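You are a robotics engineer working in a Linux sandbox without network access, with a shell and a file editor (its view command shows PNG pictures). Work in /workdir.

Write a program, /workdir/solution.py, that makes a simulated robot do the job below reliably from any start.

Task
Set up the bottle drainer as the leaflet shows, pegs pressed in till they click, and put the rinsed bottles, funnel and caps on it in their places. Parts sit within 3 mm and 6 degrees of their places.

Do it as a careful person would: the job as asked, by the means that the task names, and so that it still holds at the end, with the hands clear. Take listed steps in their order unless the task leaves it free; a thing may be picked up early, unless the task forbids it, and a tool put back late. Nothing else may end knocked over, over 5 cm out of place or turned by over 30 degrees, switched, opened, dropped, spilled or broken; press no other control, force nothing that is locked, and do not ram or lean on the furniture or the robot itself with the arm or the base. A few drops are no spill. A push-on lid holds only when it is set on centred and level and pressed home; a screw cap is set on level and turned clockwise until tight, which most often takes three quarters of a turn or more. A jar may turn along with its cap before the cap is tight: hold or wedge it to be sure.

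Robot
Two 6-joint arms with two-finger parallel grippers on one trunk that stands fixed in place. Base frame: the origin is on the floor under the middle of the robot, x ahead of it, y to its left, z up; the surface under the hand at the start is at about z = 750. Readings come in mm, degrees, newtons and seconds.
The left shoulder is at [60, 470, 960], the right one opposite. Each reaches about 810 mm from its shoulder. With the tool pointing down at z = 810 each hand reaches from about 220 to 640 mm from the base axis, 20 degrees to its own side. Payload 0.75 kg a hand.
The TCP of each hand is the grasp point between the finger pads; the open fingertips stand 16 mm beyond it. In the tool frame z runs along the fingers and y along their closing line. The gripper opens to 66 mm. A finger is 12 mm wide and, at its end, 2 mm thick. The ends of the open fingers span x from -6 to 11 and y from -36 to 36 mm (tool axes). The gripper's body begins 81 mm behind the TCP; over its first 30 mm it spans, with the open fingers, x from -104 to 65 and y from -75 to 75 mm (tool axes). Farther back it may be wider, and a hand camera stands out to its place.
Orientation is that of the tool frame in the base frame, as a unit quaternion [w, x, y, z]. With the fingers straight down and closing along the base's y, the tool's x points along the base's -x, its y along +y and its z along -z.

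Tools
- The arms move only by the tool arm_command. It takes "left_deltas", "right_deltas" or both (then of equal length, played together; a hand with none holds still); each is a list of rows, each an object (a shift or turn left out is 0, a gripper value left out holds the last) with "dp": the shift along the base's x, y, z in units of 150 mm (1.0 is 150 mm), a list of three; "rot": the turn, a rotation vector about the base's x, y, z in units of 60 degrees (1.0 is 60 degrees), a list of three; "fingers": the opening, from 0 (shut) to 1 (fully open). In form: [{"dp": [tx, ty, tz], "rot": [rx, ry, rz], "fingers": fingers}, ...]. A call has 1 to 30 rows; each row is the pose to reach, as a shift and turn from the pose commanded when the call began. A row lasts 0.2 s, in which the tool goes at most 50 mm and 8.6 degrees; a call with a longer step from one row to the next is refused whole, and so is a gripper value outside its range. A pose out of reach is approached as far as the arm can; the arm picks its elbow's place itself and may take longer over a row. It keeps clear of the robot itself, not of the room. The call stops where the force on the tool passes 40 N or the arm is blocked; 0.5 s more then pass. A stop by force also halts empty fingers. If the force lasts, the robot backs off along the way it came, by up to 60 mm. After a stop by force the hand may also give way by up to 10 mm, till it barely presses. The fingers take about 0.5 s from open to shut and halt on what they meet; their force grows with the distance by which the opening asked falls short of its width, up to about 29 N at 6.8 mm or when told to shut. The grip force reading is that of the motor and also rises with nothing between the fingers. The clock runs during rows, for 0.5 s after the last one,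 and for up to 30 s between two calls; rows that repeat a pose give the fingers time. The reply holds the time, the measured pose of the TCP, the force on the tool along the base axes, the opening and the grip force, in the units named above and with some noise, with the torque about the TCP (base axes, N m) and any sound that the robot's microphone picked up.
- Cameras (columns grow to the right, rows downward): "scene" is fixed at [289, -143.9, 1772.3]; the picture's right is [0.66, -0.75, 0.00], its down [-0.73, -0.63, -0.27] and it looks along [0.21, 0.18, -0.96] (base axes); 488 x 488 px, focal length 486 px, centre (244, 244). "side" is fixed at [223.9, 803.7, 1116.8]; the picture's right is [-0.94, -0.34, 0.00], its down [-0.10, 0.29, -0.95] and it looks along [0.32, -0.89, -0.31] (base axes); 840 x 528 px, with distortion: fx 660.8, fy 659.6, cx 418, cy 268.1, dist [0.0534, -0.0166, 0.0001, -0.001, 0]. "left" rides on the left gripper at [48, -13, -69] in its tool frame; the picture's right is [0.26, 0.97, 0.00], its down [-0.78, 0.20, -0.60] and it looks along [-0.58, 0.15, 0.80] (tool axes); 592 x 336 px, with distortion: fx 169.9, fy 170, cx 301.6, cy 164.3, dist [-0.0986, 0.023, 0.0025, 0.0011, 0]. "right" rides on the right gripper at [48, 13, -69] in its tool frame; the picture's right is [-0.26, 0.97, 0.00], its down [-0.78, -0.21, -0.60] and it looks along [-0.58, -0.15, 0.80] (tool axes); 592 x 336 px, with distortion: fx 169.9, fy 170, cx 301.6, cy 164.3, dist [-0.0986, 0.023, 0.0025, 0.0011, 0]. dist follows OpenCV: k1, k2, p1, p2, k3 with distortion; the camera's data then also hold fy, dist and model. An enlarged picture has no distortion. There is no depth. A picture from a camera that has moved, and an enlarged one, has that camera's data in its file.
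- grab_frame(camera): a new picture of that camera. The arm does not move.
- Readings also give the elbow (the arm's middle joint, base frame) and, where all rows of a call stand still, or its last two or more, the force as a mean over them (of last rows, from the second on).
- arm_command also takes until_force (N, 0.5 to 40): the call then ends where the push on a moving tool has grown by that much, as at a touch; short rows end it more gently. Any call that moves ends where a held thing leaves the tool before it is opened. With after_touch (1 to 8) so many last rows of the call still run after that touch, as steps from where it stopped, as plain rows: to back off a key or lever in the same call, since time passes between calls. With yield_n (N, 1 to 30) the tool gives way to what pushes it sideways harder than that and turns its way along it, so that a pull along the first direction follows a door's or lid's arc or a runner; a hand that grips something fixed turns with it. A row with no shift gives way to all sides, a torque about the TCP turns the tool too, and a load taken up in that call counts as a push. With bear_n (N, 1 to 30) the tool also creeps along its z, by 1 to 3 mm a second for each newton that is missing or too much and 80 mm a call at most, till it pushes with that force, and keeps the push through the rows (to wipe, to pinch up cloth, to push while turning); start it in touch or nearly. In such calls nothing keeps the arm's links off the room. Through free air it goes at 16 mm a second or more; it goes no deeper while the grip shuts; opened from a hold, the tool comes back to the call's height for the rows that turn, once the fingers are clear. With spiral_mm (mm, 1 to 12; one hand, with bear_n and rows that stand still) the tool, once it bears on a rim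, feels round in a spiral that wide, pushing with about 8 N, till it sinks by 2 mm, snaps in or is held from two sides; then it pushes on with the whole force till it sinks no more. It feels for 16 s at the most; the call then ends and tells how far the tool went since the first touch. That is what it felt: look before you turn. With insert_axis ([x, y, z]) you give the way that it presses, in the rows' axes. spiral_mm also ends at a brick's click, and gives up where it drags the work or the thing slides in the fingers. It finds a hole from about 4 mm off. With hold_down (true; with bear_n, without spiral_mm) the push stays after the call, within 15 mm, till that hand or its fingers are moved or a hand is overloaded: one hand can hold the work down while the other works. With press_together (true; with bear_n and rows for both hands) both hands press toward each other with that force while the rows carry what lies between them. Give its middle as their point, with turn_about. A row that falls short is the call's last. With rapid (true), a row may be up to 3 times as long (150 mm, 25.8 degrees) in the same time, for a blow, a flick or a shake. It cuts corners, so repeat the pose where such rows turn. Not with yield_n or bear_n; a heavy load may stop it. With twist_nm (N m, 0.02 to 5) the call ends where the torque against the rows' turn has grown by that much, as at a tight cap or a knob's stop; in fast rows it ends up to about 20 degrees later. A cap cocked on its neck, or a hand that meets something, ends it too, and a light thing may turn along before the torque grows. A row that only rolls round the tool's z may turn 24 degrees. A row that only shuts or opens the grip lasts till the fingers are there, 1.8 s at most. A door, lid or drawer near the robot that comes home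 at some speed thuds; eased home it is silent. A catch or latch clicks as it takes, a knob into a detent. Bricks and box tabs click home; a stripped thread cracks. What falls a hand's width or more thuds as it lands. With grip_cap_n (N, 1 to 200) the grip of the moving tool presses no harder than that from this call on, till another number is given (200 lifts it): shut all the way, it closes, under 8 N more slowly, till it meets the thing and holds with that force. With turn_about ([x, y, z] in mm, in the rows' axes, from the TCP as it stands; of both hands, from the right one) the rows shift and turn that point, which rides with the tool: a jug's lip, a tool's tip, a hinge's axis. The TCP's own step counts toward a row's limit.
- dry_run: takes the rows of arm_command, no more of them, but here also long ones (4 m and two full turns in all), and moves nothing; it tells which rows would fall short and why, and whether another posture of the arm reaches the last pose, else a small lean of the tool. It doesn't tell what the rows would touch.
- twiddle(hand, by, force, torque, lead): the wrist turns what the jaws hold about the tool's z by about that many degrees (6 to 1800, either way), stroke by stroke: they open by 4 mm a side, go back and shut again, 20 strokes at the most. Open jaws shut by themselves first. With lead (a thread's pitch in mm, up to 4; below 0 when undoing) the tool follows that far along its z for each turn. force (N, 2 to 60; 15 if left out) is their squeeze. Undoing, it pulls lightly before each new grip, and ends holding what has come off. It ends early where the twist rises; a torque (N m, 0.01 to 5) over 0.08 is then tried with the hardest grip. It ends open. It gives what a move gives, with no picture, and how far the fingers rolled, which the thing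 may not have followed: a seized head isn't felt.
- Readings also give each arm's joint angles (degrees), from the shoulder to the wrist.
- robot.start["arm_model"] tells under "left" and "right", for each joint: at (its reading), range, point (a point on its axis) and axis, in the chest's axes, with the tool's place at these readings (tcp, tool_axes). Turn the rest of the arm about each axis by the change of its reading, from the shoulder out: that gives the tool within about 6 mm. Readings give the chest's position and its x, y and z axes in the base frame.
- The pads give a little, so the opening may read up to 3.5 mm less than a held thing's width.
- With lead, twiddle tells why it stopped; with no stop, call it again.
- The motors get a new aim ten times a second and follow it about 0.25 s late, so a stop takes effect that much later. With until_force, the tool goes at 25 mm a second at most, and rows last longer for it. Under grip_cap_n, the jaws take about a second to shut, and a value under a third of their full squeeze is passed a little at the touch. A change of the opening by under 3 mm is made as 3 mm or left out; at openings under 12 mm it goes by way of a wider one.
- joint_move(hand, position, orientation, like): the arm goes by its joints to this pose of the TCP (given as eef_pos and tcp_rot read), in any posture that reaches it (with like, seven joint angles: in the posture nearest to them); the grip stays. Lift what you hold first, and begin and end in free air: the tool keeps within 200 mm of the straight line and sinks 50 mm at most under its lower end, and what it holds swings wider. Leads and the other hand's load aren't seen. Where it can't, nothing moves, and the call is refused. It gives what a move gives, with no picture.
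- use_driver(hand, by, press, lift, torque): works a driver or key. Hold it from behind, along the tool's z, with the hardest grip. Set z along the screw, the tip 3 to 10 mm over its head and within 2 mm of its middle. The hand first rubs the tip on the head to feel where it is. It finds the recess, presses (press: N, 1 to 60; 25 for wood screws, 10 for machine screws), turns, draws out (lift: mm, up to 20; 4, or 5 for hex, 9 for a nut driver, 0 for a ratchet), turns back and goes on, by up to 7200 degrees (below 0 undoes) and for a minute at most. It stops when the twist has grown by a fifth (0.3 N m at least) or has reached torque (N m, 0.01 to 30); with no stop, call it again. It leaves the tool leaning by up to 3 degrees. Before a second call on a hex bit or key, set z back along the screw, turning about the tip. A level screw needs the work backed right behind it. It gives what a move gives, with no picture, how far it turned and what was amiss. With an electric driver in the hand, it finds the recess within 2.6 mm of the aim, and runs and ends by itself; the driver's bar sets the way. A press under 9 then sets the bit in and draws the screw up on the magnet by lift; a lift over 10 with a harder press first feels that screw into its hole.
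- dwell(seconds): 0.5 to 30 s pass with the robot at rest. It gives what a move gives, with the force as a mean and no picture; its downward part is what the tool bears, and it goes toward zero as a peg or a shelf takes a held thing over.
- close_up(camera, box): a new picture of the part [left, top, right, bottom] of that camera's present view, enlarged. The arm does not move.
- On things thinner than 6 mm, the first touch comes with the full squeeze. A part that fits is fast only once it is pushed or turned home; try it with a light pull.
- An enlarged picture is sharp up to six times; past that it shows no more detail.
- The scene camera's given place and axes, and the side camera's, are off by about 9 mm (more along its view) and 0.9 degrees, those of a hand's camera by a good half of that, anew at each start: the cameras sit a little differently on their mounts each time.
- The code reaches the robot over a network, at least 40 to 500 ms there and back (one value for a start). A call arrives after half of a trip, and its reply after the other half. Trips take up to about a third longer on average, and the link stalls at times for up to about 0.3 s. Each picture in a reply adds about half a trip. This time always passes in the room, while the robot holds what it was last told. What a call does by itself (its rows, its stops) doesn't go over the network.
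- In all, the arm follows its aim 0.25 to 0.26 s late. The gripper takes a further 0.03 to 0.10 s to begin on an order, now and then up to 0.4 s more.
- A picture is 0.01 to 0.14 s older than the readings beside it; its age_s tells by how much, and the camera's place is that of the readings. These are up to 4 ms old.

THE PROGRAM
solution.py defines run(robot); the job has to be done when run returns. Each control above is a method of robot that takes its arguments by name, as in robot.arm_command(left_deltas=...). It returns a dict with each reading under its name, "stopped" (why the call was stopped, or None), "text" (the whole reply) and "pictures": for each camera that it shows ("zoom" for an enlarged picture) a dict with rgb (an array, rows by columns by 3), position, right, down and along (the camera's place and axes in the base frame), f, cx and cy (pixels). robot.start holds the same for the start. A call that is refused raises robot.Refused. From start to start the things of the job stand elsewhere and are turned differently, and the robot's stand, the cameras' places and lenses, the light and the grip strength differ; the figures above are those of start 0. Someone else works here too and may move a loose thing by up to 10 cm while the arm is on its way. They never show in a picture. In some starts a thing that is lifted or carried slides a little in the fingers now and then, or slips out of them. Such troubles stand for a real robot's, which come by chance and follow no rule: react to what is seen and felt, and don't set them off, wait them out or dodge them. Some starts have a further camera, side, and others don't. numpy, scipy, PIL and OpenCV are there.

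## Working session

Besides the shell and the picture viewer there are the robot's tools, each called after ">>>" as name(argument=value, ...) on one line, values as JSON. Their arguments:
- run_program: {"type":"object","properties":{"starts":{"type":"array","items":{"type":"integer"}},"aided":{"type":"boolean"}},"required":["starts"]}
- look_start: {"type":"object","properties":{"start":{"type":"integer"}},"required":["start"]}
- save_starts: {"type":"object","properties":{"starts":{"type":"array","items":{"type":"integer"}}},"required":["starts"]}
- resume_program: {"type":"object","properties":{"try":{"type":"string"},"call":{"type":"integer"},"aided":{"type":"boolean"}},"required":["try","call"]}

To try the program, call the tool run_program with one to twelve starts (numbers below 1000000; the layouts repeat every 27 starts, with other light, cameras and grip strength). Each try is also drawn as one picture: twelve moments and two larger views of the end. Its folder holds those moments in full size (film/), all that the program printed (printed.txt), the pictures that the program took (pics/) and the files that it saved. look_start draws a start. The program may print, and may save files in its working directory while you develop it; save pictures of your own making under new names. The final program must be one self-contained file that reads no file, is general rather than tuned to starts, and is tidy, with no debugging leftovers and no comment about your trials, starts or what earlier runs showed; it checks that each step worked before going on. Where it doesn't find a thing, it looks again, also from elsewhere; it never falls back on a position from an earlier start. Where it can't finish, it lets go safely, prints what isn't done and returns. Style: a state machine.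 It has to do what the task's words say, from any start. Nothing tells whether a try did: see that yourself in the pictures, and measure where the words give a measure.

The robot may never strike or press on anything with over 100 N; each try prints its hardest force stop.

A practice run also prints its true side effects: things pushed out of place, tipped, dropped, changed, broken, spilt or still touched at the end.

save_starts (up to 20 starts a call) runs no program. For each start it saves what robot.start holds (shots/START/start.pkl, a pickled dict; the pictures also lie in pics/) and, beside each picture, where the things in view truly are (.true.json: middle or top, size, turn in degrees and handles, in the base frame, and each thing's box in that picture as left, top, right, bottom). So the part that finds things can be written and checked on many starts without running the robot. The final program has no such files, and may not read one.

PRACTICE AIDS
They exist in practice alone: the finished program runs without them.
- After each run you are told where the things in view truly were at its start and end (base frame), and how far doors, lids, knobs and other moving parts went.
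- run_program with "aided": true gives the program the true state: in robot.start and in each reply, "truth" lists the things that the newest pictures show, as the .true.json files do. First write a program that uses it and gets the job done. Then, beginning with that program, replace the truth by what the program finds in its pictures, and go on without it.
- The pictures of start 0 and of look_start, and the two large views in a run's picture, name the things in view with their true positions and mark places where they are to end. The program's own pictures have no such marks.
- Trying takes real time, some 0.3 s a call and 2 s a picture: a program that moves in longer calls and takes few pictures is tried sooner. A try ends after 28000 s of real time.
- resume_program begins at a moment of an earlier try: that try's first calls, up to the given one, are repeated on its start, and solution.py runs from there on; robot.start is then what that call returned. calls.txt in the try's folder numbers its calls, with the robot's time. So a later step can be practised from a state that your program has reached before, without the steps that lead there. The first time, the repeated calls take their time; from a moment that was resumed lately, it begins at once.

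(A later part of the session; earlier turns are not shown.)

```bash
cd /workdir; cat src/c_vision.py src/d_arm.py
```

```text
# ---------------------------------------------------------------- seeing

def camera_pose(picture):
    pose = shift(picture['position'])
    pose[:3, :3] = Rotation.from_matrix(np.transpose([picture[k] for k in ('right', 'down', 'along')])).as_matrix()
    return pose


def lens(picture):
    return np.array([[picture['f'], 0, picture['cx'] - .5],
                     [0, picture.get('fy', picture['f']), picture['cy'] - .5], [0, 0, 1]])


class View:
    """A white-balanced picture without distortion, and where it was taken from."""

    def __init__(self, picture, pose, white):
        self.lens, self.pose, rgb = lens(picture), pose, picture['rgb']
        if 'dist' in picture:
            rgb = cv2.undistort(rgb, self.lens, np.array(picture['dist'], float))
        self.raw = rgb
        self.rgb = (rgb / np.asarray(white)).astype(np.float32)
        self.size = np.array(rgb.shape[1::-1])
        self.hidden = np.zeros(rgb.shape[:2], np.uint8)

    def project(self, points):
        """Pixels and depths of points in the world."""
        local = (points - at(self.pose)) @ self.pose[:3, :3]
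        depth = np.maximum(local[..., Z], 1e-3)
        return (local @ self.lens.T)[..., :2] / depth[..., None], depth

    def back(self, pixels, height):
        """Where the rays through some pixels meet a level plane."""
        rays = np.c_[pixels, np.ones(len(pixels))] @ (self.pose[:3, :3] @ inv(self.lens)).T
        return at(self.pose) + rays * ((height - self.pose[2, 3]) / rays[:, Z])[:, None]

    def sample(self, pixels, image=None):
        pixels = np.clip(pixels, -1e4, 1e4).astype(np.float32)
        return cv2.remap(self.rgb if image is None else image, pixels[..., 0], pixels[..., 1], cv2.INTER_LINEAR)

    def paint(self, mask, corners):
        pixels, depth = self.project(corners)
        if (depth > 12).sum() > 2:
            hull = cv2.convexHull(np.round(pixels[depth > 12] * 16).astype(np.int32))
            cv2.fillConvexPoly(mask, hull, 1, shift=4)

    def silhouette(self, shape, pose):
        mask = np.zeros_like(self.hidden)
        for piece in shape.pieces:
            self.paint(mask, carry(pose, piece.corners))
        return mask

    def hide_balls(self, balls):
        pixels, depth = self.project(balls[:, :3])
        for pixel, far, radius in zip(pixels, depth, balls[:, 3]):
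            if far > 2 * radius + 12 and np.abs(pixel).max() < 1e4:
                cv2.circle(self.hidden, (int(pixel[0]), int(pixel[1])), int(self.lens[0, 0] * radius / far) + 1, 1, -1)

    def shows(self, pixels, depth):
        inside = (pixels > 4).all(-1) & (pixels < self.size - 5).all(-1) & (depth > 20)
        column, row = np.clip(pixels, 0, self.size - 1).astype(int).T
        return inside & (self.hidden[row, column] == 0)


def outline(view, shape, pose, with_marks):
    """Points on a thing's visible contour (in its own frame) and their outward normals in the picture."""
    points, ahead, hulls = [], [], []
    for piece in shape.pieces:
        pixels, depth = view.project(carry(pose, piece.corners))
        pixels, corners = pixels[depth > 12].astype(np.float32), piece.corners[depth > 12]
        if len(corners) < 3:
            continue
        order = cv2.convexHull(pixels, clockwise=False, returnPoints=False)[:, 0]
        loop = corners[np.r_[order, order[0]]]
        length = np.r_[0, np.cumsum(norm(np.diff(loop, axis=0)))]
        along = np.arange(.5, length[-1] - .5, max(1.5, length[-1] / 160))
        points.append(np.transpose([np.interp(along, length, c) for c in loop.T]))
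        ahead.append(np.transpose([np.interp(along + .5, length, c) - np.interp(along - .5, length, c)
                                   for c in loop.T]))
    if not points:
        return np.zeros((0, 3)), np.zeros((0, 2))
    points, ahead = np.concatenate(points), np.concatenate(ahead)
    contour = len(points)
    if with_marks and shape.marks is not None:
        points, ahead = np.r_[points, shape.marks[0]], np.r_[ahead, np.cross(shape.marks[1], [0, 0, 1])]
    pixels, depth = view.project(carry(pose, points))
    tangent = view.project(carry(pose, points + .3 * ahead))[0] - pixels
    normals = tangent[:, ::-1] * [1, -1] / np.maximum(norm(tangent), 1e-9)[:, None]
    covered = view.sample((pixels + 2 * normals)[None], view.silhouette(shape, pose))[0] > 0
    covered[contour:] = False
    keep = view.shows(pixels, depth) & ~covered
    return points[keep], normals[keep]


def find_edges(view, pixels, normals, reach, colour):
    """Looks along each normal for the edge of a colour: offsets in pixels, and how sure each is."""
    steps = np.arange(-24, 25)
    step = np.maximum(reach / 19, .3)
    rgb = view.sample(pixels[:, None] + (step[:, None] * steps)[..., None] * normals[:, None])
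    alike = cv2.blur(likeness(rgb, colour), (5, 1))
    smooth = cv2.GaussianBlur(rgb, (5, 1), 1.1)
    middle = np.arange(5, 44)
    inner, outer = smooth[:, middle - 2], smooth[:, middle + 2]
    contrast = norm(inner - outer)
    peak = np.zeros(contrast.shape, bool)
    peak[:, 1:-1] = (contrast[:, 1:-1] >= contrast[:, :-2]) & (contrast[:, 1:-1] > contrast[:, 2:])
    if colour == 'white':
        peak &= inner.min(-1) > outer.min(-1) - .12
    offsets = step[:, None] * steps[middle]
    score = peak * contrast / (contrast + .1) * alike[:, middle - 4] * (1 - .55 * alike[:, middle + 4])
    best = np.clip((score * np.exp(-.7 * (offsets / np.maximum(reach, 1.5)[:, None]) ** 2)).argmax(1), 1, 37)
    rows = np.arange(len(best))
    before, top, after = (contrast[rows, best + k] for k in (-1, 0, 1))
    fine = np.clip((before - after) / (2 * (before - 2 * top + after) - 1e-9), -.5, .5)
    return offsets[rows, best] + fine * step, score[rows, best]


class Fit:
    """Moves a thing's model till its contour lies on the edges in some views.

    spread tells how far the guess may be off along and about the axes of the frame `about`;
    support is the share of the visible contour that was found.
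    """

    def __init__(self, views, shape, colour, guess, spread, about=None, reach=6.0):
        about = shift(carry(guess, [shape.middle])[0]) if about is None else about
        self.pose, self.step, self.spread = guess, np.zeros(6), np.array(spread, float)
        self.place = lambda step: about @ twist(step) @ inv(about) @ guess
        reaches = [reach]
        while reaches[-1] > 1.3:
            reaches.append(reaches[-1] * .6)
        for reach in [reach] + reaches + reaches[-1:]:
            edges = [self.edges(view, shape, colour, reach) for view in views]
            self.improve([edge for edge in edges if edge])
        self.seen = sum(len(edge[1]) for edge in edges if edge)
        self.support = self.found / max(self.seen, 1)

    def edges(self, view, shape, colour, reach):
        points, normals = outline(view, shape, self.pose, reach < 3)
        if not len(points):
            return None
        pixels, depth = view.project(carry(self.pose, points))
        reach = reach * view.lens[0, 0] / depth
        offsets, sure = find_edges(view, pixels, normals, reach, colour)
        return view, points, normals, pixels + offsets[:, None] * normals, sure, np.maximum(reach / 3, .5)

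    def improve(self, edges):
        self.found, self.information = 0, np.zeros((6, 6))
        if not edges:
            return
        sure, scale = (np.concatenate([edge[k] for edge in edges]) for k in (4, 5))
        for _ in range(4):
            poses = self.place(self.step + np.r_[np.zeros((1, 6)), .01 * np.eye(6)])
            misses = np.concatenate([((view.project(carry(poses, points))[0] - found) * normals).sum(-1)
                                     for view, points, normals, found, _, _ in edges], -1)
            slope = (misses[1:] - misses[0]) / .01
            weight = ramp(sure, .1, .5) / (1 + (misses[0] / scale) ** 2) / (scale + .5) ** 2
            self.information = (slope * weight) @ slope.T
            pull = (slope * weight) @ misses[0] + self.step / self.spread ** 2
            self.step = self.step - np.linalg.solve(self.information + np.diag(self.spread ** -2.), pull)
        self.pose = self.place(self.step)
        self.found = int(((sure > .15) & (np.abs(misses[0]) < 1.5 * scale + .3)).sum())


def spot(view, shape, colour, attitudes, middle, half, count=1):
    """Template search on a level plane: the best resting poses of a thing within a rectangle."""
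    pitch = max(1.0, shape.top / 60, np.ptp(shape.corners[:, Y]) / 90)
    margin = norm(shape.corners - shape.middle).max() * 1.2 + 10
    found = []
    for attitude in attitudes:
        centre = carry(attitude, [shape.middle])[0]
        pose = shift(middle[X] - centre[X], middle[Y] - centre[Y], 0) @ attitude

        def plan(reach):
            xs, ys = (pitch * np.arange(-int(r / pitch), int(r / pitch) + 1) for r in reach)
            points = grid(middle[X] + xs, middle[Y] + ys, [centre[Z]])
            return view.project(points)[0].reshape(len(xs), len(ys), 2)
        inside = view.sample(plan([margin, margin]), view.silhouette(shape, pose).astype(np.float32))
        band = cv2.dilate(inside, np.ones((9, 9))) - inside
        template = inside / max(inside.sum(), 1) - .7 * band / max(band.sum(), 1)
        scores = cv2.matchTemplate(likeness(view.sample(plan(np.add(half, margin))), colour), template, cv2.TM_CCORR)
        for _ in range(count):
            cell = np.array(np.unravel_index(scores.argmax(), scores.shape))
            offset = (cell - (np.array(scores.shape) - 1) / 2) * pitch
            found.append((float(scores.max()), shift(*offset, 0) @ pose))
            cv2.circle(scores, (int(cell[1]), int(cell[0])), int(22 / pitch), -1, -1)
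    return sorted(found, key=lambda hit: -hit[0])


def whiteness(view, deck):
    """A camera's colour of white, from the deck."""
    points = carry(deck, grid(np.arange(-90, 90, 3), np.arange(-120, 120, 3), [0]))
    pixels, depth = view.project(points)
    rgb = view.sample(pixels[view.shows(pixels, depth)][None], view.raw)[0].astype(float)
    bright = np.percentile(rgb[:, 1], 70)
    plain = rgb[(rgb.max(1) < 250) & (rgb.min(1) > .65 * rgb.max(1)) & (rgb[:, 1] > .55 * bright)]
    return bright * (np.median(plain / plain[:, 1:2], 0) if len(plain) > 30 else np.array([1, 1, .9]))


# ---------------------------------------------------------------- the arms

LIMITS = np.array([[-160, 160], [-95, 65], [40, 160], [-166, 166], [14, 120], [-166, 166]], float)
STIFFNESS = np.array([1.2, 3.3, 4.5, .8, .8, .5])     # N m per degree
DEAD_BAND = np.array([.2, 1.0, .4, .35, .35, .35])    # by how much a joint trails its command
RUN_UP = np.array([1.2, 3.5, 1.5, 1.5, 1.5, 1.5])     # from how far a joint comes to rest repeatably
ARM_FREEDOM = np.array([1, 1, 1, 2, 2, 4, 6, 6, 6, .7, .7, .7, 1.5, 1.5, 1.5])
OPEN = 66.0


def links(q):
    """Frames of the six joints and of the tool, from the shoulder."""
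    q = np.moveaxis(np.asarray(q, float), -1, 0)
    frames = [spin(Z, q[0])]
    for step in (spin(Y, q[1]), shift(59.55, 0, 300) @ spin(Y, q[2]), shift(0, 0, 300) @ spin(Z, q[3]),
                 spin(Y, q[4]), spin(Z, q[5]), shift(0, 0, 199.74)):
        frames.append(frames[-1] @ step)
    return frames


def angles(tool):
    """Joint angles for a tool pose from the shoulder: elbow up, wrist bent forward. NaN if out of reach."""
    wrist = at(tool) - 199.74 * tool[..., :3, Z]
    upper, offset = np.hypot(59.55, 300), np.arctan2(59.55, 300)
    cosine = (norm(wrist) ** 2 - upper ** 2 - 300 ** 2) / (600 * upper)
    bend = np.arccos(np.where(np.abs(cosine) < 1, cosine, np.nan))
    lean = np.arctan2(norm(wrist[..., :2]), wrist[..., Z]) - np.arctan2(300 * np.sin(bend), upper + 300 * cosine)
    q = np.degrees([np.arctan2(wrist[..., Y], wrist[..., X]), lean - offset, bend + offset])
    m = spin(Y, -q[1] - q[2]) @ spin(Z, -q[0]) @ tool
    hand = np.degrees([np.arctan2(m[..., Y, Z], m[..., X, Z]), np.arccos(np.clip(m[..., Z, Z], -1, 1)),
                       np.arctan2(m[..., Z, Y], -m[..., Z, X])])
    return np.moveaxis(np.concatenate([q, hand]), 0, -1)


def torques(q, point, force, joints=6):
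    """Joint torques in N m from a force at a point, which is given from the shoulder."""
    frames = links(q)
    return np.array([np.cross(point - at(frame), force) @ frame[:3, axis] / 1000 * (k < joints)
                     for k, (frame, axis) in enumerate(zip(frames, (Z, Y, Y, Z, Y, Z)))])


def sag(q):
    """By how much the joints give under the arm's weight."""
    frames = links(q)
    loads = ((at(frames[2]), 6.5, 2), (at(frames[3]), 5.5, 3), (carry(frames[6], [[-5, 0, -90]])[0], 6.5, 6))
    torque = sum(torques(q, point, [0, 0, -weight], joints) for point, weight, joints in loads)
    return torque * [0, .29, 0, 1.2, .6, 0] + [0, -1.1, .2, 0, .5, 0]


def hand_balls(side, opening):
    """The gripper as balls (x, y, z, radius) in the tool frame."""
    balls = []
    for z in (14.5, 12, 9, 5, 0, -6, -13, -22, -33, -45, -57):
        low, high, thick = (np.interp(-z, [-16, 0, 45, 60], values) for values in
                            ([-4, -8, -26, -23], [7, 11, 26, 23], [2, 8, 27, 22]))
        radius = thick / 2
        for x in np.linspace(low + radius, high - radius, int((high - low) / thick) + 1):
            balls += [(x, way * (opening / 2 + radius), z, radius) for way in (1, -1)]
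    balls += list(grid([-32, -10, 12], np.linspace(-63, 63, 8), [-81], [14]))
    balls += [(52, -13 * side, -78, 15), (32, -8 * side, -83, 9), (-100, 0, -112, 27), (-68, 0, -122, 18),
              (-45, 0, -120, 18), (-8, 0, -115, 33), (0, 0, -150, 30), (0, 0, -180, 36), (0, 0, -205, 36)]
    return np.array(balls, float)


def carry_balls(pose, balls):
    centres = carry(pose, balls[:, :3])
    return np.concatenate([centres, np.broadcast_to(balls[:, 3:], centres.shape[:-1] + (1,))], -1)


class Arm:
    """One arm. Joint angles are as they are read; poses are the true ones, after calibration."""

    def __init__(self, robot, name):
        self.robot, self.name, self.side = robot, name, 1 if name == 'left' else -1
        self.shoulder = shift(60, 470 * self.side, 960)
        self.errors = np.zeros(15)      # of the joints (6), the camera's mount (6) and the base (3)
        self.read(robot.start)
        self.mount = inv(self.shoulder @ links(self.q)[-1]) @ camera_pose(robot.start['pictures'][name])
        self.mount[:3, 3] = 47.7, -12.65 * self.side, -69.3
        self.aim, self.way, self.trim = self.q.copy(), np.zeros(6), np.zeros(6)
        self.held = self.grip = None    # the thing in the fingers and its pose in the tool frame
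        self.sounds = ''

    def read(self, reply):
        self.reply = reply
        self.opening = reply[self.name + '_opening']
        q = np.array(reply[self.name + '_joint angles'])[[0, 1, 3, 4, 5, 6]]
        q[[0, 3, 5]] *= -self.side
        tool = shift(reply[self.name + '_eef_pos'])
        tool[:3, :3] = Rotation.from_quat(np.roll(reply[self.name + '_tcp_rot'], -1)).as_matrix()
        poses = self.shoulder @ links(q + np.r_[np.zeros((1, 6)), .01 * np.eye(6)])[-1]
        misses = change(poses, tool) / [.1, .1, .1, .06, .06, .06]
        slope = (misses[0] - misses[1:]) / .01
        self.q = q + np.linalg.solve(slope @ slope.T + np.eye(6) / .06 ** 2, slope @ misses[0])

    def frames(self, q, errors=None):
        errors = self.errors if errors is None else errors
        return [shift(errors[12:]) @ self.shoulder @ frame for frame in links(q + errors[:6])]

    def tool(self, q=None):
        return self.frames(self.q if q is None else q)[-1]

    def camera(self, q=None, errors=None):
        errors = self.errors if errors is None else errors
        return self.frames(self.q if q is None else q, errors)[-1] @ self.mount @ twist(errors[6:12])

    def joints(self, tool):
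        return angles(inv(shift(self.errors[12:]) @ self.shoulder) @ tool) - self.errors[:6]

    def balls(self, q=None, opening=None, load=True):
        """The hand, what it holds and the forearm as balls in the world."""
        frames = self.frames(self.q if q is None else q)
        hand = hand_balls(self.side, self.opening if opening is None else opening)
        if load and self.held:
            hand = np.r_[hand, carry_balls(self.grip, self.held.shape.balls)]
        forearm = grid([0], [0], np.arange(-300, -20, 45), [34])
        return np.concatenate([carry_balls(frames[-1], hand), carry_balls(frames[3], forearm)], -2)

    def send(self, path, opening=None, **options):
        """Commands a list of joint angles, in as many rows as they need. Tells whether all of them ran."""
        rows = [self.aim]
        for q in path:
            for count in range(1, 200):
                part = np.linspace(rows[-1], q, count + 1)
                poses = links(part)[-1]
                steps = change(poses[:-1], poses[1:])
                if norm(steps[:, :3]).max() < 48 and norm(steps[:, 3:]).max() < 8.3:
                    break
            rows += list(part[1:])
        grip = {} if opening is None else {'fingers': float(np.clip(opening / OPEN, 0, 1))}
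        while len(rows) > 1:
            poses = links(rows[:31])[-1]
            steps = change(poses[0], poses[1:])
            count = int(np.cumprod(norm(steps[:, 3:]) < 168).sum())
            deltas = [dict(grip, dp=list(step[:3] / 150), rot=list(step[3:] / 60)) for step in steps[:count]]
            self.read(self.robot.arm_command(**{self.name + '_deltas': deltas}, **options))
            rows = rows[count:]
            self.aim = rows[0]
            if self.reply['stopped']:
                self.rest_at(self.q)
                return False
        return True

    def rest_at(self, q):
        """Gives the arm an absolute aim, since a stopped call leaves the last one unknown."""
        tool = self.shoulder @ links(q)[-1]
        like = np.insert(q * [-self.side, 1, 1, -self.side, 1, -self.side], 2, 0)
        turn = np.roll(Rotation.from_matrix(tool[:3, :3]).as_quat(), 1)
        self.aim, self.way = q.copy(), np.zeros(6)
        try:
            self.read(self.robot.joint_move(hand=self.name, position=list(at(tool)), orientation=list(turn),
                                            like=list(like)))
        except self.robot.Refused:
            self.aim = self.q.copy()

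    def command(self, q):
        return q - sag(q) + DEAD_BAND * self.way - self.trim

    def follow(self, path, opening=None, extra=0.0, **options):
        """Takes the joints along a path, making up for sag and dead bands."""
        commands, last = [], self.aim + sag(self.q) - DEAD_BAND * self.way + self.trim
        for q in path:
            self.way = np.clip(self.way + (q - last) / .15, -1, 1)
            commands.append(self.command(q) + extra)
            last = q
        if not self.send(commands, opening, **options):
            raise Trouble(f'the {self.name} arm was stopped: {self.reply["stopped"]}')

    def glide(self, tool, pace=8.0, opening=None, start=None):
        """Moves the tool along a straight line, pace mm a row."""
        start = self.tool() if start is None else start
        path = self.joints(between(start, tool, int(norm(at(tool) - at(start)) / pace) + 1))
        if not np.isfinite(path).all() or np.abs(np.diff(np.r_[[self.q], path], axis=0)).max() > 45:
            raise Trouble(f'the {self.name} arm cannot go straight there')
        self.follow(path, opening)

    def settle(self, tool, onward, within=.8, rounds=3, path=(), opening=None):
        """Brings the tool to rest at a pose, each joint arriving the way that it has to go on."""
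        q, ahead = self.joints(tool), self.joints(shift(onward) @ tool)
        if not np.isfinite(q + ahead).all():
            raise Trouble(f'the {self.name} arm cannot reach there')
        way = np.where(np.abs(ahead - q) > .1, np.sign(ahead - q), 1.0)
        back = -way * RUN_UP
        away = at(self.tool(q + back + 2 * DEAD_BAND * way)) - at(tool)
        back += (q - ahead) * max(0, (away @ onward / norm(onward) + 3) / norm(onward))
        for _ in range(rounds):
            self.way = way
            aim = self.command(q)
            path = [waypoint - sag(waypoint) for waypoint in path]
            if not self.send(path + [aim + back * k / 6 for k in (6, 6, 5, 4, 3, 2, 1, 0, 0)], opening):
                raise Trouble(f'the {self.name} arm was stopped: {self.reply["stopped"]}')
            self.trim = self.trim + .9 * np.clip(self.q - q, -1.5, 1.5)
            path = ()
            if norm(at(self.tool()) - at(tool)) < within:
                break

    def nudge(self, tool, pace=6.0):
        """Goes on a short way from rest, by the joints' steps from where they are."""
        path = self.joints(between(self.tool(), tool, int(norm(at(tool) - at(self.tool())) / pace) + 1))
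        if not np.isfinite(path).all() or not self.send(self.aim + path - self.q):
            raise Trouble(f'the {self.name} arm could not go on')

    def fingers(self, opening, rows=1):
        self.send([self.aim] * rows, opening)
```

```bash
cd /workdir; cat src/e_plan.py
```

```text
# ---------------------------------------------------------------- planning

def clearances(solids, balls):
    """Each ball's distance from the nearest solid, up to 40 mm."""
    gaps = np.full(balls.shape[:-1], 40.0)
    flat, out = balls.reshape(-1, 4), gaps.reshape(-1)
    for solid in solids if len(flat) else ():
        size = np.abs(solid.pose[:3, :3]) @ solid.half + 40
        near = np.flatnonzero(np.abs(flat[:, Z] - solid.pose[Z, 3]) < size[Z] + flat[:, 3])
        near = near[(np.abs(flat[near, :2] - at(solid.pose)[:2]) < size[:2] + flat[near, 3:]).all(1)]
        out[near] = np.minimum(out[near], solid.distance(flat[near, :3]) - flat[near, 3])
    return gaps


def gap_between(balls, others):
    return (norm(balls[..., None, :3] - others[:, :3]) - balls[..., None, 3] - others[:, 3]).min((-1, -2))


def strain(q):
    """A cost of postures that are stretched or near a limit; infinite beyond one."""
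    room = np.nan_to_num(np.minimum(q - LIMITS[:, 0], LIMITS[:, 1] - q), nan=-1)
    cost = (ramp(room, np.array([10, 12, 25, 15, 20, 12]), 0) ** 2 * [1, 1, 2, 1, 1, 1]).sum(-1)
    return np.where((room > 0).all(-1), cost, np.inf)


def crowding(gaps, least, plenty):
    return np.where(gaps > least, 3 * ramp(gaps, plenty, least) ** 2, np.inf)


def rate(arm, ways, opening, solids):
    """The cost of each row of tool poses, from the arm's strain and the hand's room."""
    q = arm.joints(ways)
    cost = strain(q).max(-1) + np.nan_to_num(np.ptp(q, axis=-2).max(-1) / 60) ** 2
    good = np.isfinite(cost)
    if good.any():
        gaps = clearances(solids, arm.balls(q[good], opening, load=False)).min(-2)
        tips = np.flatnonzero(hand_balls(arm.side, opening)[:, Z] > -10)
        cost[good] += crowding(gaps[:, tips].min(-1), 0, 4) + crowding(np.delete(gaps, tips, -1).min(-1), 2, 14)
    return cost


def grips(shape):
    """Poses of the tool in a thing's frame, and how much less each is liked."""
    top, ideal = shape.top, 45
    if shape.kind == 'peg':
        table, depth = grid([38, 50], [35, 45, 52, 60, 68], [0]), 4
    elif shape.kind == 'rail':
        table, depth, ideal = grid([24], [0, 15, 25, 35, 45], [0, 180]), 8, 25
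    elif shape.kind == 'cap':
        table, depth, ideal = grid([12], [0, 15, 25, 35, 42, 48], [0, 180]), 8, 25
    elif shape.kind == 'funnel':
        table, depth, ideal = grid([48, 59], [10, 20, 30, 40, 50, 60, 75], [0, 180]), 7, 30
    else:
        table, depth, ideal = grid(top - np.array([14, 26, 45]), [35, 45, 55, 65, 75, 90, 110], [0, 180]), 5, 60
    height, tilt, roll = table.T
    poses = shift(height[:, None] * [0, 0, 1]) @ aimed(0, tilt, roll) @ shift(-1.5, 0, -depth)
    body = hand_balls(1, shape.width + 6)
    gaps = clearances(shape.solids, carry_balls(poses, body[body[:, Z] < -50])).min(-1)
    cost = ((tilt - ideal) / 40) ** 2 + roll / 360 + crowding(gaps, 2, 8)
    return poses[np.isfinite(cost)], cost[np.isfinite(cost)]


def roomy(shape):
    """The opening with which the fingers go around a thing."""
    return min(OPEN, shape.width + (10 if shape.kind == 'cap' else 16))


def loose(shape):
    """The opening with which the fingers let a thing go."""
    return shape.width + (6 if shape.kind == 'cap' else 10)


def hover_height(thing):
    """How far above its place a thing is clear of what it goes on or into."""
    if thing.shape.kind in ('bottle', 'funnel'):
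        return (LONG_PEG if thing.place[X, 3] > 20 else SHORT_PEG).top - thing.place[Z, 3] + 12
    return {'peg': 22.0, 'rail': 22.0, 'cap': 26.0}[thing.shape.kind]


STANDOFF, LIFT = 45.0, 30.0
SPOUT_DROPS = (2.0, 12.0, 24.0, 36.0, 48.0)


class Move:
    """How one arm takes or sets a thing: the grip, the thing's turn, and the height of letting go."""

    def __init__(self, arm, grip, turn, cost, drop=0.0):
        self.arm, self.grip, self.turn, self.cost, self.drop = arm, grip, turn, cost, drop


class Room:
    """Where things stand, and what the arms can do there."""

    def __init__(self, things):
        self.things, self.deck, self.holder = things, None, None
        self.furniture = [block((100, 1100), (-900, 900), (600, TABLE)), block((-300, 165), (-700, 700), (600, 835))]

    def pose(self, thing):
        return thing.pose if thing.seat is None else self.deck @ thing.seat

    def move(self, correction):
        self.deck, self.furniture = correction @ self.deck, [solid.placed(correction) for solid in self.furniture]
        for thing in self.things:
            thing.pose = None if thing.pose is None else correction @ thing.pose

    def add_tray(self, shape, pose):
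        x, y = shape.corners.max(0)[:2]
        walls = [block((-x, x), (-y, y), (TABLE, TRAY))]
        for way in (1, -1):
            walls.append(block(sorted((way * x, way * (x - 4))), (-y, y), (TABLE, TRAY_RIM)))
            walls.append(block((-x, x), sorted((way * y, way * (y - 4))), (TABLE, TRAY_RIM)))
        self.furniture += [wall.placed(level(pose, 0)) for wall in walls]

    def add_backdrop(self):
        """The leaflet and the basket, as near as they may stand behind the drainer."""
        x, y, _ = at(self.deck)
        board = block((0, 60), (-170, 340), (0, 290)).placed(shift(x + 118, y, TABLE) @ spin(Y, 22))
        self.furniture += [board, block((x + 80, x + 400), (y - 450, y - 165), (TABLE, TABLE + 85))]

    def solids(self, *leaving_out):
        drainer = [block((-98, 98), (-128, 128), (TABLE - DECK, 0))]
        for way in (1, -1):
            drainer.append(block(sorted((98 * way, 95 * way)), (-128, 128), (-5, 5)))
            drainer.append(block((-98, 98), sorted((128 * way, 125 * way)), (-5, 5)))
        solids = self.furniture + [solid.placed(self.deck) for solid in drainer]
        for thing in self.things:
            if thing not in leaving_out and self.pose(thing) is not None:
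                solids += [solid.placed(self.pose(thing)) for solid in thing.shape.solids]
        return solids

    def takes(self, arm, thing):
        """For each grip, the best way to take a thing from where it is."""
        shape, (poses, _) = thing.shape, grips(thing.shape)
        tools = self.pose(thing) @ shape.turns @ poses[:, None]
        ways = [tools @ shift(0, 0, -STANDOFF), tools @ shift(0, 0, -18), tools, shift(0, 0, LIFT) @ tools]
        cost = rate(arm, np.stack(ways, 2), roomy(shape), self.solids(thing))
        return [Move(arm, grip, shape.turns[row.argmin()], row.min()) for grip, row in zip(poses, cost)]

    def sets(self, arm, thing, poses):
        """For each grip, the best way to set a thing in its place."""
        shape, solids, moves = thing.shape, self.solids(thing), []
        turns = shape.turns if shape.kind != 'rail' else shape.turns[:2]
        for drop in SPOUT_DROPS if shape.kind == 'funnel' else (0.0,):
            tools = shift(0, 0, drop) @ self.deck @ thing.place @ turns @ poses[:, None]
            ways = [shift(0, 0, height) @ tools for height in np.linspace(0, hover_height(thing) - drop, 4)]
            cost = rate(arm, np.stack(ways + [tools @ shift(0, 0, -30)], 2), loose(shape), solids) + drop / 12
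            moves.append([Move(arm, grip, turns[row.argmin()], row.min(), drop) for grip, row in zip(poses, cost)])
        return [min(choices, key=lambda move: move.cost) for choices in zip(*moves)]


def route(room, arm, goal, other, opening=None):
    """Waypoints to some joint angles that keep clear of everything; the shoulder lifts the arm as needed."""
    solids, others = room.solids(arm.held), other.balls()
    lifts = grid([0, 4, 8, 13, 19, 27], [0, 4, 8, 13, 19, 27])
    best = None
    for lift in lifts[np.argsort(lifts.sum(1) + lifts.max(1) / 2)]:
        corners = [arm.q, arm.q - lift[0] * np.eye(6)[1], goal - lift[1] * np.eye(6)[1], goal]
        q = np.concatenate([np.linspace(a, b, 2 + int(np.abs(b - a).max() / 2)) for a, b in zip(corners, corners[1:])])
        balls = arm.balls(q, max(arm.opening, opening or 0))
        gaps = clearances(solids, balls).min(-1)
        gaps[::3] = np.minimum(gaps[::3], gap_between(balls[::3, ::3], others[::3]) - 10)
        gone = np.r_[0, np.cumsum(norm(np.diff(at(arm.tool(q)), axis=0)))]
        needed = np.minimum(25, np.minimum(gaps[0] - 3 + .2 * gone, gaps[-1] - 3 + .2 * (gone[-1] - gone)))
        spare = (gaps - needed).min()
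        if best is None or spare > best[0]:
            best = spare, [corners[k + 1] for k in (0, 1) if lift[k] for _ in range(2)]
        if spare >= 0:
            break
    if best[0] < -18:
        raise Trouble(f'there is no free way for the {arm.name} arm')
    return best[1]


def lookouts(room, arm, target, distances, lowest):
    """Postures in which a hand's camera sees a point past the fingers, and the lines of sight."""
    attitudes = aimed(*grid(np.arange(-180, 180, 20), np.arange(0, 91, 15), np.arange(-180, 180, 30)).T)
    sight = attitudes[:, :3, :3] @ [-.15, 0, .989]
    steep = -sight[:, Z] > np.sin(np.radians(lowest))
    attitudes, sight = attitudes[steep], sight[steep]
    eyes = np.concatenate([shift(target - far * sight) @ attitudes for far in distances])
    q, sight = arm.joints(eyes @ shift(-at(arm.mount))), np.tile(sight, (len(distances), 1))
    good = strain(q) < 1.2
    good[good] = clearances(room.solids(), arm.balls(q[good], OPEN)[:, ::2]).min(-1) > 38
    return q[good], sight[good]


def telling_postures(arm, q, deck, count):
    """Those among some postures whose pictures of the deck tell most about an arm's errors."""
    loose_errors = ARM_FREEDOM * np.r_[np.ones(12), 10, 10, 1]
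    seen = np.array([inv(arm.camera(q, arm.errors + step)) @ deck for step in .01 * np.diag(loose_errors)])
    slopes = np.moveaxis(untwist(inv(inv(arm.camera(q)) @ deck) @ seen), 0, -1) / .01
    news = np.einsum('nia,nib,i->nab', slopes, slopes, np.array([.4, .4, .6, .15, .15, .08]) ** -2.)
    known, chosen, last = np.eye(15), [], arm.q
    for _ in range(count):
        gain = np.linalg.slogdet(known + news)[1] - np.abs(q - last).max(1) / 150
        known, last = known + news[gain.argmax()], q[gain.argmax()]
        chosen.append(last)
    ordered = [arm.q]
    while chosen:
        ordered.append(chosen.pop(int(np.argmin([np.abs(p - ordered[-1]).max() for p in chosen]))))
    return ordered[1:]


def calibrate(arms, sightings, deck):
    """Fits the arms' errors and the deck's pose to the deck as their cameras saw it."""
    def unpack(values):
        errors = dict(zip(arms, values[3:].reshape(-1, 15) * ARM_FREEDOM))
        return errors, deck @ twist([20 * values[0], 20 * values[1], 0, 0, 0, 2 * values[2]])

    def misses(values):
        errors, pose = unpack(values)
        return np.concatenate([values] + [weight @ untwist(inv(arm.camera(q, errors[arm]) @ seen) @ pose)
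                                          for arm, q, seen, weight in sightings])
    start = np.concatenate([np.zeros(3)] + [arm.errors / ARM_FREEDOM for arm in arms])
    result = least_squares(misses, start, loss='soft_l1', f_scale=2, max_nfev=25, xtol=1e-4)
    errors, pose = unpack(result.x)
    for arm in arms:
        arm.errors = errors[arm]
    return pose, np.abs(result.fun[len(start):].reshape(-1, 6)).max(1)
```

```bash
cd /workdir; cat src/f_work.py; cat dev/hooks.py dev/exp4.py dev/build.py
```

```text
# ---------------------------------------------------------------- the work

RESTING = [8, 8, .8, .4, .4, 5]
IN_HAND = [4, .8, 4, 1.5, 5, 3]


def attitudes(shape, floor=TRAY, steps=30):
    """The ways in which a thing lies on a level surface."""
    if shape.kind == 'bottle':
        rest = shift(0, 0, floor + shape.corners[:, X].max()) @ spin(Y, -90)
    else:
        rest = shift(0, 0, floor)
    return spin(Z, np.arange(1 if shape.round else steps) * 360 / steps) @ rest


class Eyes:
    """Takes pictures and finds things in them."""

    def __init__(self, robot, arms, room):
        self.robot, self.arms, self.room = robot, arms, room
        self.scene = camera_pose(robot.start['pictures']['scene'])
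        self.white = {camera: np.array([212., 212., 192.]) for camera in ('scene', 'left', 'right')}

    def look(self, camera, points, whole=False):
        """A view of some points, enlarged as far as they allow; the arms are masked out."""
        pose = self.scene if camera == 'scene' else self.arms[camera].camera()
        first = self.robot.start['pictures'][camera]
        size, local = np.array(first['rgb'].shape[1::-1]), carry(inv(pose), points)
        local[:, Z] = np.maximum(local[:, Z], np.abs(local[:, :2]).max(1) / 2)
        pixels = cv2.projectPoints(local, np.zeros(3), np.zeros(3), lens(first), first.get('dist'))[0][:, 0]
        low, high = np.clip(pixels.min(0) - 8, 0, size), np.clip(pixels.max(0) + 8, 0, size)
        half = size * max(((high - low) / size).max(), 1 / 6) / 2
        if whole or half[X] > .42 * size[X]:
            picture = self.robot.grab_frame(camera=camera)['pictures'][camera]
        else:
            middle = np.clip((low + high) / 2, half + .01, size - half - .01)
            picture = self.robot.close_up(camera=camera, box=[*middle - half, *middle + half])['pictures']['zoom']
        view = View(picture, pose, self.white[camera])
        view.camera = camera
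        for arm in self.arms.values():
            balls = arm.balls(load=False) + [0, 0, 0, 1.5 if arm.name == camera else 4]
            view.hide_balls(balls[view.project(balls[:, :3])[1] < local[:, Z].max()])
        return view

    def around(self, shape, pose, margin):
        box = grid(*np.transpose([shape.corners.min(0), shape.corners.max(0)]))
        return (carry(pose, box)[:, None] + margin * np.r_[np.eye(3), -np.eye(3)]).reshape(-1, 3)

    def without_clutter(self, view, thing, point):
        """The view with the things masked out that may stand between the camera and a point."""
        masked = copy.copy(view)
        masked.hidden, cover = view.hidden.copy(), np.zeros_like(view.hidden)
        for other in self.room.things:
            pose = self.room.pose(other)
            if other is not thing and pose is not None:
                middle = carry(pose, [other.shape.middle])[0]
                if point is None or norm(middle - at(view.pose)) < norm(point - at(view.pose)):
                    cover |= view.silhouette(other.shape, pose)
        masked.hidden |= cv2.dilate(cover, np.ones((5, 5)))
        return masked

    def fit(self, views, thing, guess, spread, about=None, reach=6.0):
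        middle = carry(guess, [thing.shape.middle])[0]
        views = [self.without_clutter(view, thing, middle) for view in views]
        return Fit(views, thing.shape, thing.colour, guess, spread, about, reach)

    def fit_deck(self, view, guess, spread, reach):
        return Fit([self.without_clutter(view, None, None)], DRAINER, 'white', guess, spread, guess, reach)

    def search_deck(self, view, middle, half, turns, spread):
        """Finds the drainer in a view from a rough idea of where it is."""
        hits = spot(view, DRAINER, 'white', shift(0, 0, DECK) @ spin(Z, turns), middle, half)
        self.white[view.camera] = whiteness(view, hits[0][1])
        view.rgb = (view.raw / self.white[view.camera]).astype(np.float32)
        fits = [self.fit_deck(view, pose, spread, 12) for _, pose in hits[:3]]
        return max(fits, key=lambda fit: fit.support)

    def region(self, xs, ys):
        """A scene view of a rectangle around the drainer, with its middle and half size."""
        limits = np.array([xs, ys], float) + at(self.room.deck)[:2, None]
        view = self.look('scene', grid(*limits, [TABLE, TABLE + 60]))
        return view, limits.mean(1), np.ptp(limits, axis=1) / 2 - 20

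    def search(self, region, shape, colour, poses, count=1, tries=4):
        """Fits of a shape at the likeliest spots of a region, the best first."""
        view, middle, half = region
        hits = spot(view, shape, colour, poses, middle, half, count)[:max(tries, count)]
        fits = [Fit([view], shape, colour, pose, [8, 8, 2, .4, .4, 6], reach=5) for score, pose in hits if score > .15]
        return sorted(fits, key=lambda fit: -fit.support)


class Job:
    """The state machine. Each state is a method that returns the next one."""

    def __init__(self, robot):
        self.left, self.right = Arm(robot, 'left'), Arm(robot, 'right')
        self.room = Room(leaflet())
        self.eyes = Eyes(robot, {'left': self.left, 'right': self.right}, self.room)

    def other(self, arm):
        return self.left if arm is self.right else self.right

    def parking(self, arm):
        return arm.joints(shift(250, 590 * arm.side, 1090) @ aimed(0, 0))

    def travel(self, arm, q, opening=None):
        if np.abs(q - arm.q).max() > 4:
            arm.follow(route(self.room, arm, q, self.other(arm), opening) + [q], opening)

    def approach(self, arm, tool, onward, opening=None):
        """Travels to a pose and comes to rest near it."""
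        q = arm.joints(tool)
        if not np.isfinite(q).all():
            raise Trouble(f'the {arm.name} arm cannot reach there')
        path = route(self.room, arm, q, self.other(arm), opening)
        arm.settle(tool, onward, rounds=1, path=path, opening=opening)

    def survey(self):
        """Finds the drainer, the trays and the parts in the scene camera's pictures."""
        eyes, room = self.eyes, self.room
        for arm in (self.right, self.left):
            arm.rest_at(self.parking(arm))
        view = eyes.look('scene', grid([260, 740], [-330, 230], [TABLE]))
        fit = eyes.search_deck(view, (500, -50), (160, 170), np.arange(-12, 13, 4), [15, 15, 12, 1, 1, 4])
        fit = eyes.fit_deck(eyes.look('scene', eyes.around(DRAINER, fit.pose, 15)), fit.pose, [5, 5, 9, 1, 1, 2], 4)
        if fit.support < .5:
            raise Trouble('the drainer is not to be seen')
        room.deck = level(fit.pose, DECK)
        eyes.scene = room.deck @ inv(fit.pose) @ eyes.scene
        room.add_backdrop()
        left, right = eyes.region((-260, 160), (90, 480)), eyes.region((-270, 140), (-480, -90))
        square = shift(0, 0, TRAY_RIM) @ spin(Z, np.arange(-9, 10, 3))
        room.add_tray(BOTTLE_TRAY, eyes.search(left, BOTTLE_TRAY, 'black', square)[0].pose)
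        tray = level(eyes.search(right, PARTS_TRAY, 'blue', square)[0].pose, 770)
        room.add_tray(PARTS_TRAY, tray)
        holder = Fit([right[0]], HOLDER, 'black', tray @ shift(69, 0, 0), RESTING, reach=6).pose
        room.furniture += [solid.placed(holder) for solid in HOLDER.solids]
        pegs = [thing for thing in room.things if thing.shape.kind == 'peg']
        for k, thing in enumerate(pegs):
            thing.pose = level(holder, 770) @ shift(0, 100 - 40 * k, 0)
        caps = eyes.search(right, CAP, 'white', attitudes(CAP), count=8)[:5]
        for thing in room.things:
            if thing.shape is CAP:
                thing.pose = caps.pop(0).pose if caps else None
            elif thing.pose is None:
                fits = eyes.search(right if thing.shape is RAIL else left, thing.shape, thing.colour,
                                   attitudes(thing.shape))
                thing.pose = fits[0].pose if fits else None
        return self.learn_arms

    def learn_arms(self):
        """Each hand's camera looks at the deck from several postures, which shows its arm's errors."""
        eyes, room, arms = self.eyes, self.room, [self.right, self.left]
        sightings, deck = [], room.deck
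        for arm in arms:
            q, _ = lookouts(room, arm, at(deck), (230, 290, 360), 42)
            for posture in telling_postures(arm, q, deck, 6):
                self.travel(arm, posture)
                arm.fingers(OPEN, rows=2)
                doubt = 18 if sum(s[0] is arm for s in sightings) > 1 else 45
                view = eyes.look(arm.name, eyes.around(DRAINER, deck, doubt))
                fit = eyes.search_deck(view, at(deck), (doubt + 10,) * 2, yaw(deck) + np.arange(-8, 9, 4),
                                       [20, 20, 15, 4, 4, 5])
                if fit.support > .6:
                    doubts = inv(fit.information) + np.diag([.3, .3, .3, .05, .05, .05]) ** 2
                    sightings.append((arm, arm.q, inv(view.pose) @ fit.pose, np.linalg.cholesky(inv(doubts)).T))
                    deck, misses = calibrate(arms, sightings, deck)
            if arm is self.right:
                self.travel(arm, self.parking(arm))
        correction = deck @ inv(room.deck)
        eyes.scene = correction @ eyes.scene
        room.move(correction)
        return self.choose

    def station(self, watcher, worker, ways, points):
        """Puts the idle hand's camera where it sees some points from the side, clear of the working hand."""
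        room, target = self.room, (at(self.room.deck) + points.mean(0)) / 2
        q, sight = lookouts(room, watcher, target, (300, 370, 440), 24)
        here = watcher.camera()
        toward = (target - at(here)) / norm(target - at(here))
        if norm(target - at(here)) < 480 and toward @ watcher.tool()[:3, :3] @ [-.15, 0, .989] > .985:
            q, sight = np.r_[[watcher.q], q], np.r_[[toward], sight]
        hand = worker.balls(worker.joints(ways), load=False)
        lens_places = at(watcher.camera(q))
        lines = points + np.linspace(.08, .6, 14)[:, None, None] * (lens_places[:, None, None] - points)
        lines = np.concatenate([lines, np.zeros(lines.shape[:-1] + (1,))], -1)
        blocked = clearances(room.solids(worker.held), lines).min(1) < 3
        blocked = blocked | (gap_between(np.moveaxis(lines, 1, 2), hand[0, ::2]) < 3)
        own = points.mean(0) - at(worker.camera(worker.joints(ways[0])))
        cost = (strain(q) + 4 * blocked.mean(1) + 2.5 * (sight @ own / norm(own)) ** 2 + (sight[:, Z] + .6) ** 2 * 6
                + norm(lens_places - target) / 200 + np.minimum(np.abs(q - watcher.q).max(1), 8 + np.abs(q - watcher.q).max(1) / 10) / 10)
        for k in np.argsort(cost):
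            if gap_between(watcher.balls(q[k])[::2], hand[:, ::2].reshape(-1, 4)) > 45:
                return self.travel(watcher, q[k])
        self.travel(watcher, self.parking(watcher))

    def take(self, thing, move):
        """Looks at a thing from close by, grips it and lifts it."""
        arm, shape, guess = move.arm, thing.shape, self.room.pose(thing)
        tool = guess @ move.turn @ move.grip
        onward = 20 * tool[:3, Z]
        self.approach(arm, tool @ shift(0, 0, -STANDOFF), onward, roomy(shape))
        view = self.eyes.look(arm.name, self.eyes.around(shape, guess, 12))
        fit = self.eyes.fit([view], thing, guess, RESTING)
        if fit.support < .5:
            raise Trouble(f'the {thing.name} is not where it was')
        tool = fit.pose @ move.turn @ move.grip
        arm.settle(tool @ shift(0, 0, -28), onward, within=1.5, rounds=2)
        arm.nudge(tool)
        arm.fingers(0)
        if not shape.width - 6 < arm.opening < shape.width + 3:
            raise Trouble(f'the fingers did not close on the {thing.name}')
        arm.held, arm.grip = thing, inv(arm.tool()) @ fit.pose
        thing.pose = thing.seat = None
        arm.glide(shift(0, 0, LIFT) @ arm.tool())

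    def measure(self, arm):
        """Finds the deck and the held thing with both hands' cameras. Returns the deck as this arm meets it."""
        eyes, room, thing = self.eyes, self.room, arm.held
        guess = arm.tool() @ arm.grip
        points = np.r_[eyes.around(DRAINER, room.deck, 0), eyes.around(thing.shape, guess, 5)]
        side, own = eyes.look(self.other(arm).name, points), eyes.look(arm.name, points, whole=True)
        decks = []
        for view, spread, reach in ((side, [3, 3, 1, .25, .25, 1], 5), (own, [1.5, 1.5, 1, .25, .25, .3], 2.5)):
            masked = copy.copy(view)
            masked.hidden = view.hidden | cv2.dilate(view.silhouette(thing.shape, guess), np.ones((15, 15)))
            fit = eyes.fit_deck(masked, room.deck, spread, reach)
            decks.append(fit.pose if fit.support > .45 and fit.seen > 50 else room.deck)
            if view is side:
                room.deck = level(decks[0], DECK)
        side.pose = decks[1] @ inv(decks[0]) @ side.pose
        fit = eyes.fit([own, side], thing, guess, IN_HAND, arm.tool())
        arm.grip = inv(arm.tool()) @ fit.pose
        return decks[1]

    def choose(self):
        return None


def run(robot):
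    state = Job(robot).survey
    while state:
        state = state()
# ---- development hooks
import pickle,time,traceback,os
np.set_printoptions(precision=2,suppress=True,linewidth=200)
class G: fits=[]; views=[]; calls=[]; job=None; t=0; n=0; truth={}
class Spy:
    def __init__(s,r): s.r=r; s.start=r.start; s.Refused=r.Refused
    def __getattr__(s,name):
        def call(**kw):
            G.n+=1; r=getattr(s.r,name)(**kw); G.t=r.get('time',G.t)
            if r.get('truth'): G.truth=r['truth']
            if name in('arm_command','joint_move'):
                extra=[l for l in r['text'].split('\n') if not l.startswith(('left','right','time','chest'))]
                if extra: say('  reply:',' | '.join(extra))
            else: G.pic=r['pictures']
            return r
        return call
def say(*a): print('[%d %.0f]'%(G.n,G.t),*a,flush=True)
_look=Eyes.look
def look(s,camera,*a,**k):
    v=_look(s,camera,*a,**k); v.id=len(G.views)
    G.views.append(dict(n=G.n,camera=camera,jpg=cv2.imencode('.png',v.raw)[1],lens=v.lens,q={h:x.q.copy() for h,x in s.arms.items()},opening={h:x.opening for h,x in s.arms.items()},truth=G.truth,pose=v.pose.copy()))
    return v
Eyes.look=look
_fit=Fit.__init__
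def fit(s,views,shape,colour,guess,spread,about=None,reach=6.,**k):
    _fit(s,views,shape,colour,guess,spread,about,reach,**k)
    name=[k for k,v in globals().items() if v is shape][0]
    G.fits.append(dict(n=G.n,views=[(v.id,v.pose.copy(),cv2.imencode('.png',v.hidden)[1],G.job.eyes.white[v.camera].copy()) for v in views],shape=name,colour=colour,guess=guess,spread=spread,about=about,reach=reach,pose=s.pose,support=s.support,seen=s.seen))
    say('    fit#%d'%(len(G.fits)-1),name,colour,[v.camera for v in views],'sup %.2f/%d'%(s.support,s.seen),s.step)
Fit.__init__=fit
_send=Arm.send
def send(s,path,opening=None,**k):
    a0=s.aim.copy(); ok=_send(s,path,opening,**k)
    G.calls.append(dict(n=G.n,t=G.t,h=s.name,path=np.array(path),a0=a0,aim=s.aim.copy(),q=s.q.copy(),way=s.way.copy(),trim=s.trim.copy(),opening=s.opening,held=s.held and s.held.name,F=s.reply[s.name+'_ft_force'],M=s.reply[s.name+'_wrist_torque'],who=traceback.extract_stack()[-2].name))
    return ok
Arm.send=send
_settle=Arm.settle
def settle(s,tool,*a,**k):
    n=G.n; _settle(s,tool,*a,**k); say('    settle',s.name,G.n-n,'err',change(tool,s.tool()),'q',s.q.round(0))
Arm.settle=settle
def state_of(j):
    return dict(arms={a.name:{k:getattr(a,k) for k in('errors','mount','aim','way','trim','grip')}|{'held':a.held and a.held.name} for a in(j.left,j.right)},
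      deck=j.room.deck,furniture=[(s.pose,s.half,s.radius) for s in j.room.furniture],things={t.name:(t.pose,t.seat) for t in j.room.things},scene=j.eyes.scene,white=dict(j.eyes.white),
      extra={k:v for k,v in vars(j).items() if isinstance(v,(np.ndarray,float,int))})
def restore(j,st):
    for a in(j.left,j.right):
        d=dict(st['arms'][a.name]); h=d.pop('held'); vars(a).update(d); a.held=h and [t for t in j.room.things if t.name==h][0]
    j.room.deck=st['deck']; j.room.furniture=[Solid(*s) for s in st['furniture']]; j.eyes.scene=st['scene']; j.eyes.white=st['white']; vars(j).update(st['extra'])
    for t in j.room.things: t.pose,t.seat=st['things'][t.name]
STATES={}
def mark(name): STATES[G.n]=pickle.loads(pickle.dumps(state_of(G.job))); say('==',name,'cpu %.0f'%time.process_time())
def dump(): pickle.dump(dict(views=G.views,fits=G.fits,calls=G.calls,states=STATES),open('log.pkl','wb'))
def dev(body):
    def run(robot):
        G.job=Job(Spy(robot))
        try: body(G.job)
        except Exception: traceback.print_exc(file=__import__('sys').stdout)
        finally: dump()
    return run
def thing(name): return [t for t in G.job.room.things if t.name==name][0]
def best(j,arm,t):
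    P,like=grips(t.shape); T=j.room.takes(arm,t); S=j.room.sets(arm,t,P)
    c=[a.cost+b.cost+l for a,b,l in zip(T,S,like)]; i=int(np.argmin(c)); say('plan',t.name,arm.name,'%.2f'%c[i],i); return T[i],S[i]
def body(j):
    j.survey(); mark('surveyed')
    for t in j.room.things: say(t.name,None if t.pose is None else carry(t.pose,[t.shape.middle])[0])
    j.learn_arms(); mark('calibrated')
    for a in(j.right,j.left): say(a.name,a.errors)
    say('deck',at(j.room.deck),yaw(j.room.deck))
    t=thing('right long peg'); arm=j.right; take,put=best(j,arm,t)
    j.take(t,take); mark('taken'); say('opening',arm.opening)
    tool=lambda deck,h: shift(0,0,h)@deck@t.place@put.turn@inv(arm.grip)
    ways=np.array([tool(j.room.deck,h) for h in(30,0)])
    j.station(j.left,arm,ways,carry(j.room.deck@t.place,[[0,0,0],[0,0,25],[0,0,45]]))
    j.approach(arm,ways[0],np.array([0,0,-12.]))
    deck=j.measure(arm); mark('measured')
    j.eyes.look('left',j.eyes.around(t.shape,arm.tool()@arm.grip,25))
    j.eyes.look('right',carry(arm.tool()@arm.grip,grid([-15,15],[-15,15],[-35,15])))
    arm.settle(tool(deck,18),np.array([0,0,-12.]),within=.5,rounds=4)
    deck=j.measure(arm); mark('settled')
    rel=lambda: untwist(inv(deck@t.place@put.turn)@arm.tool()@arm.grip)
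    say('rel',rel())
    arm.nudge(tool(deck,4),3); say('down',rel(),arm.reply['right_ft_force']); mark('down')
    base=arm.aim.copy(); q0=arm.q.copy()
    point=at(arm.tool()@arm.grip)-at(arm.shoulder)
    for f in(4,8,12,16,20,24,28):
        ok=arm.send([base+torques(q0+arm.errors[:6],point,[0,0,-g])/STIFFNESS for g in(f-2,f,f)])
        say('press',f,rel(),arm.reply['right_ft_force'],arm.opening)
        if not ok or 'click' in arm.reply['text']: break
    j.eyes.look('left',j.eyes.around(t.shape,arm.tool()@arm.grip,25))
    arm.send(np.linspace(arm.aim,arm.q-sag(arm.q),4)); say('eased',rel(),arm.reply['right_ft_force'])
    arm.fingers(loose(t.shape)); say('open',rel()); arm.held=None; t.seat=t.place
    arm.glide(arm.tool()@shift(0,0,-40))
    for c in('left','right'): j.eyes.fit([j.eyes.look(c,j.eyes.around(t.shape,j.room.pose(t),10))],t,j.room.pose(t),[2,2,5,1,1,1])
    mark('placed')
run=dev(body)
import sys,glob
src=''.join(open(f).read() for f in sorted(glob.glob('/workdir/src/[a-z]_*.py')))
for f in sys.argv[1:]: src+='\n\n'+open('/workdir/dev/'+f).read()
open('/workdir/solution.py','w').write(src.rstrip()+'\n'); compile(src,'solution.py','exec'); print(len(src.splitlines()),'lines')
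```

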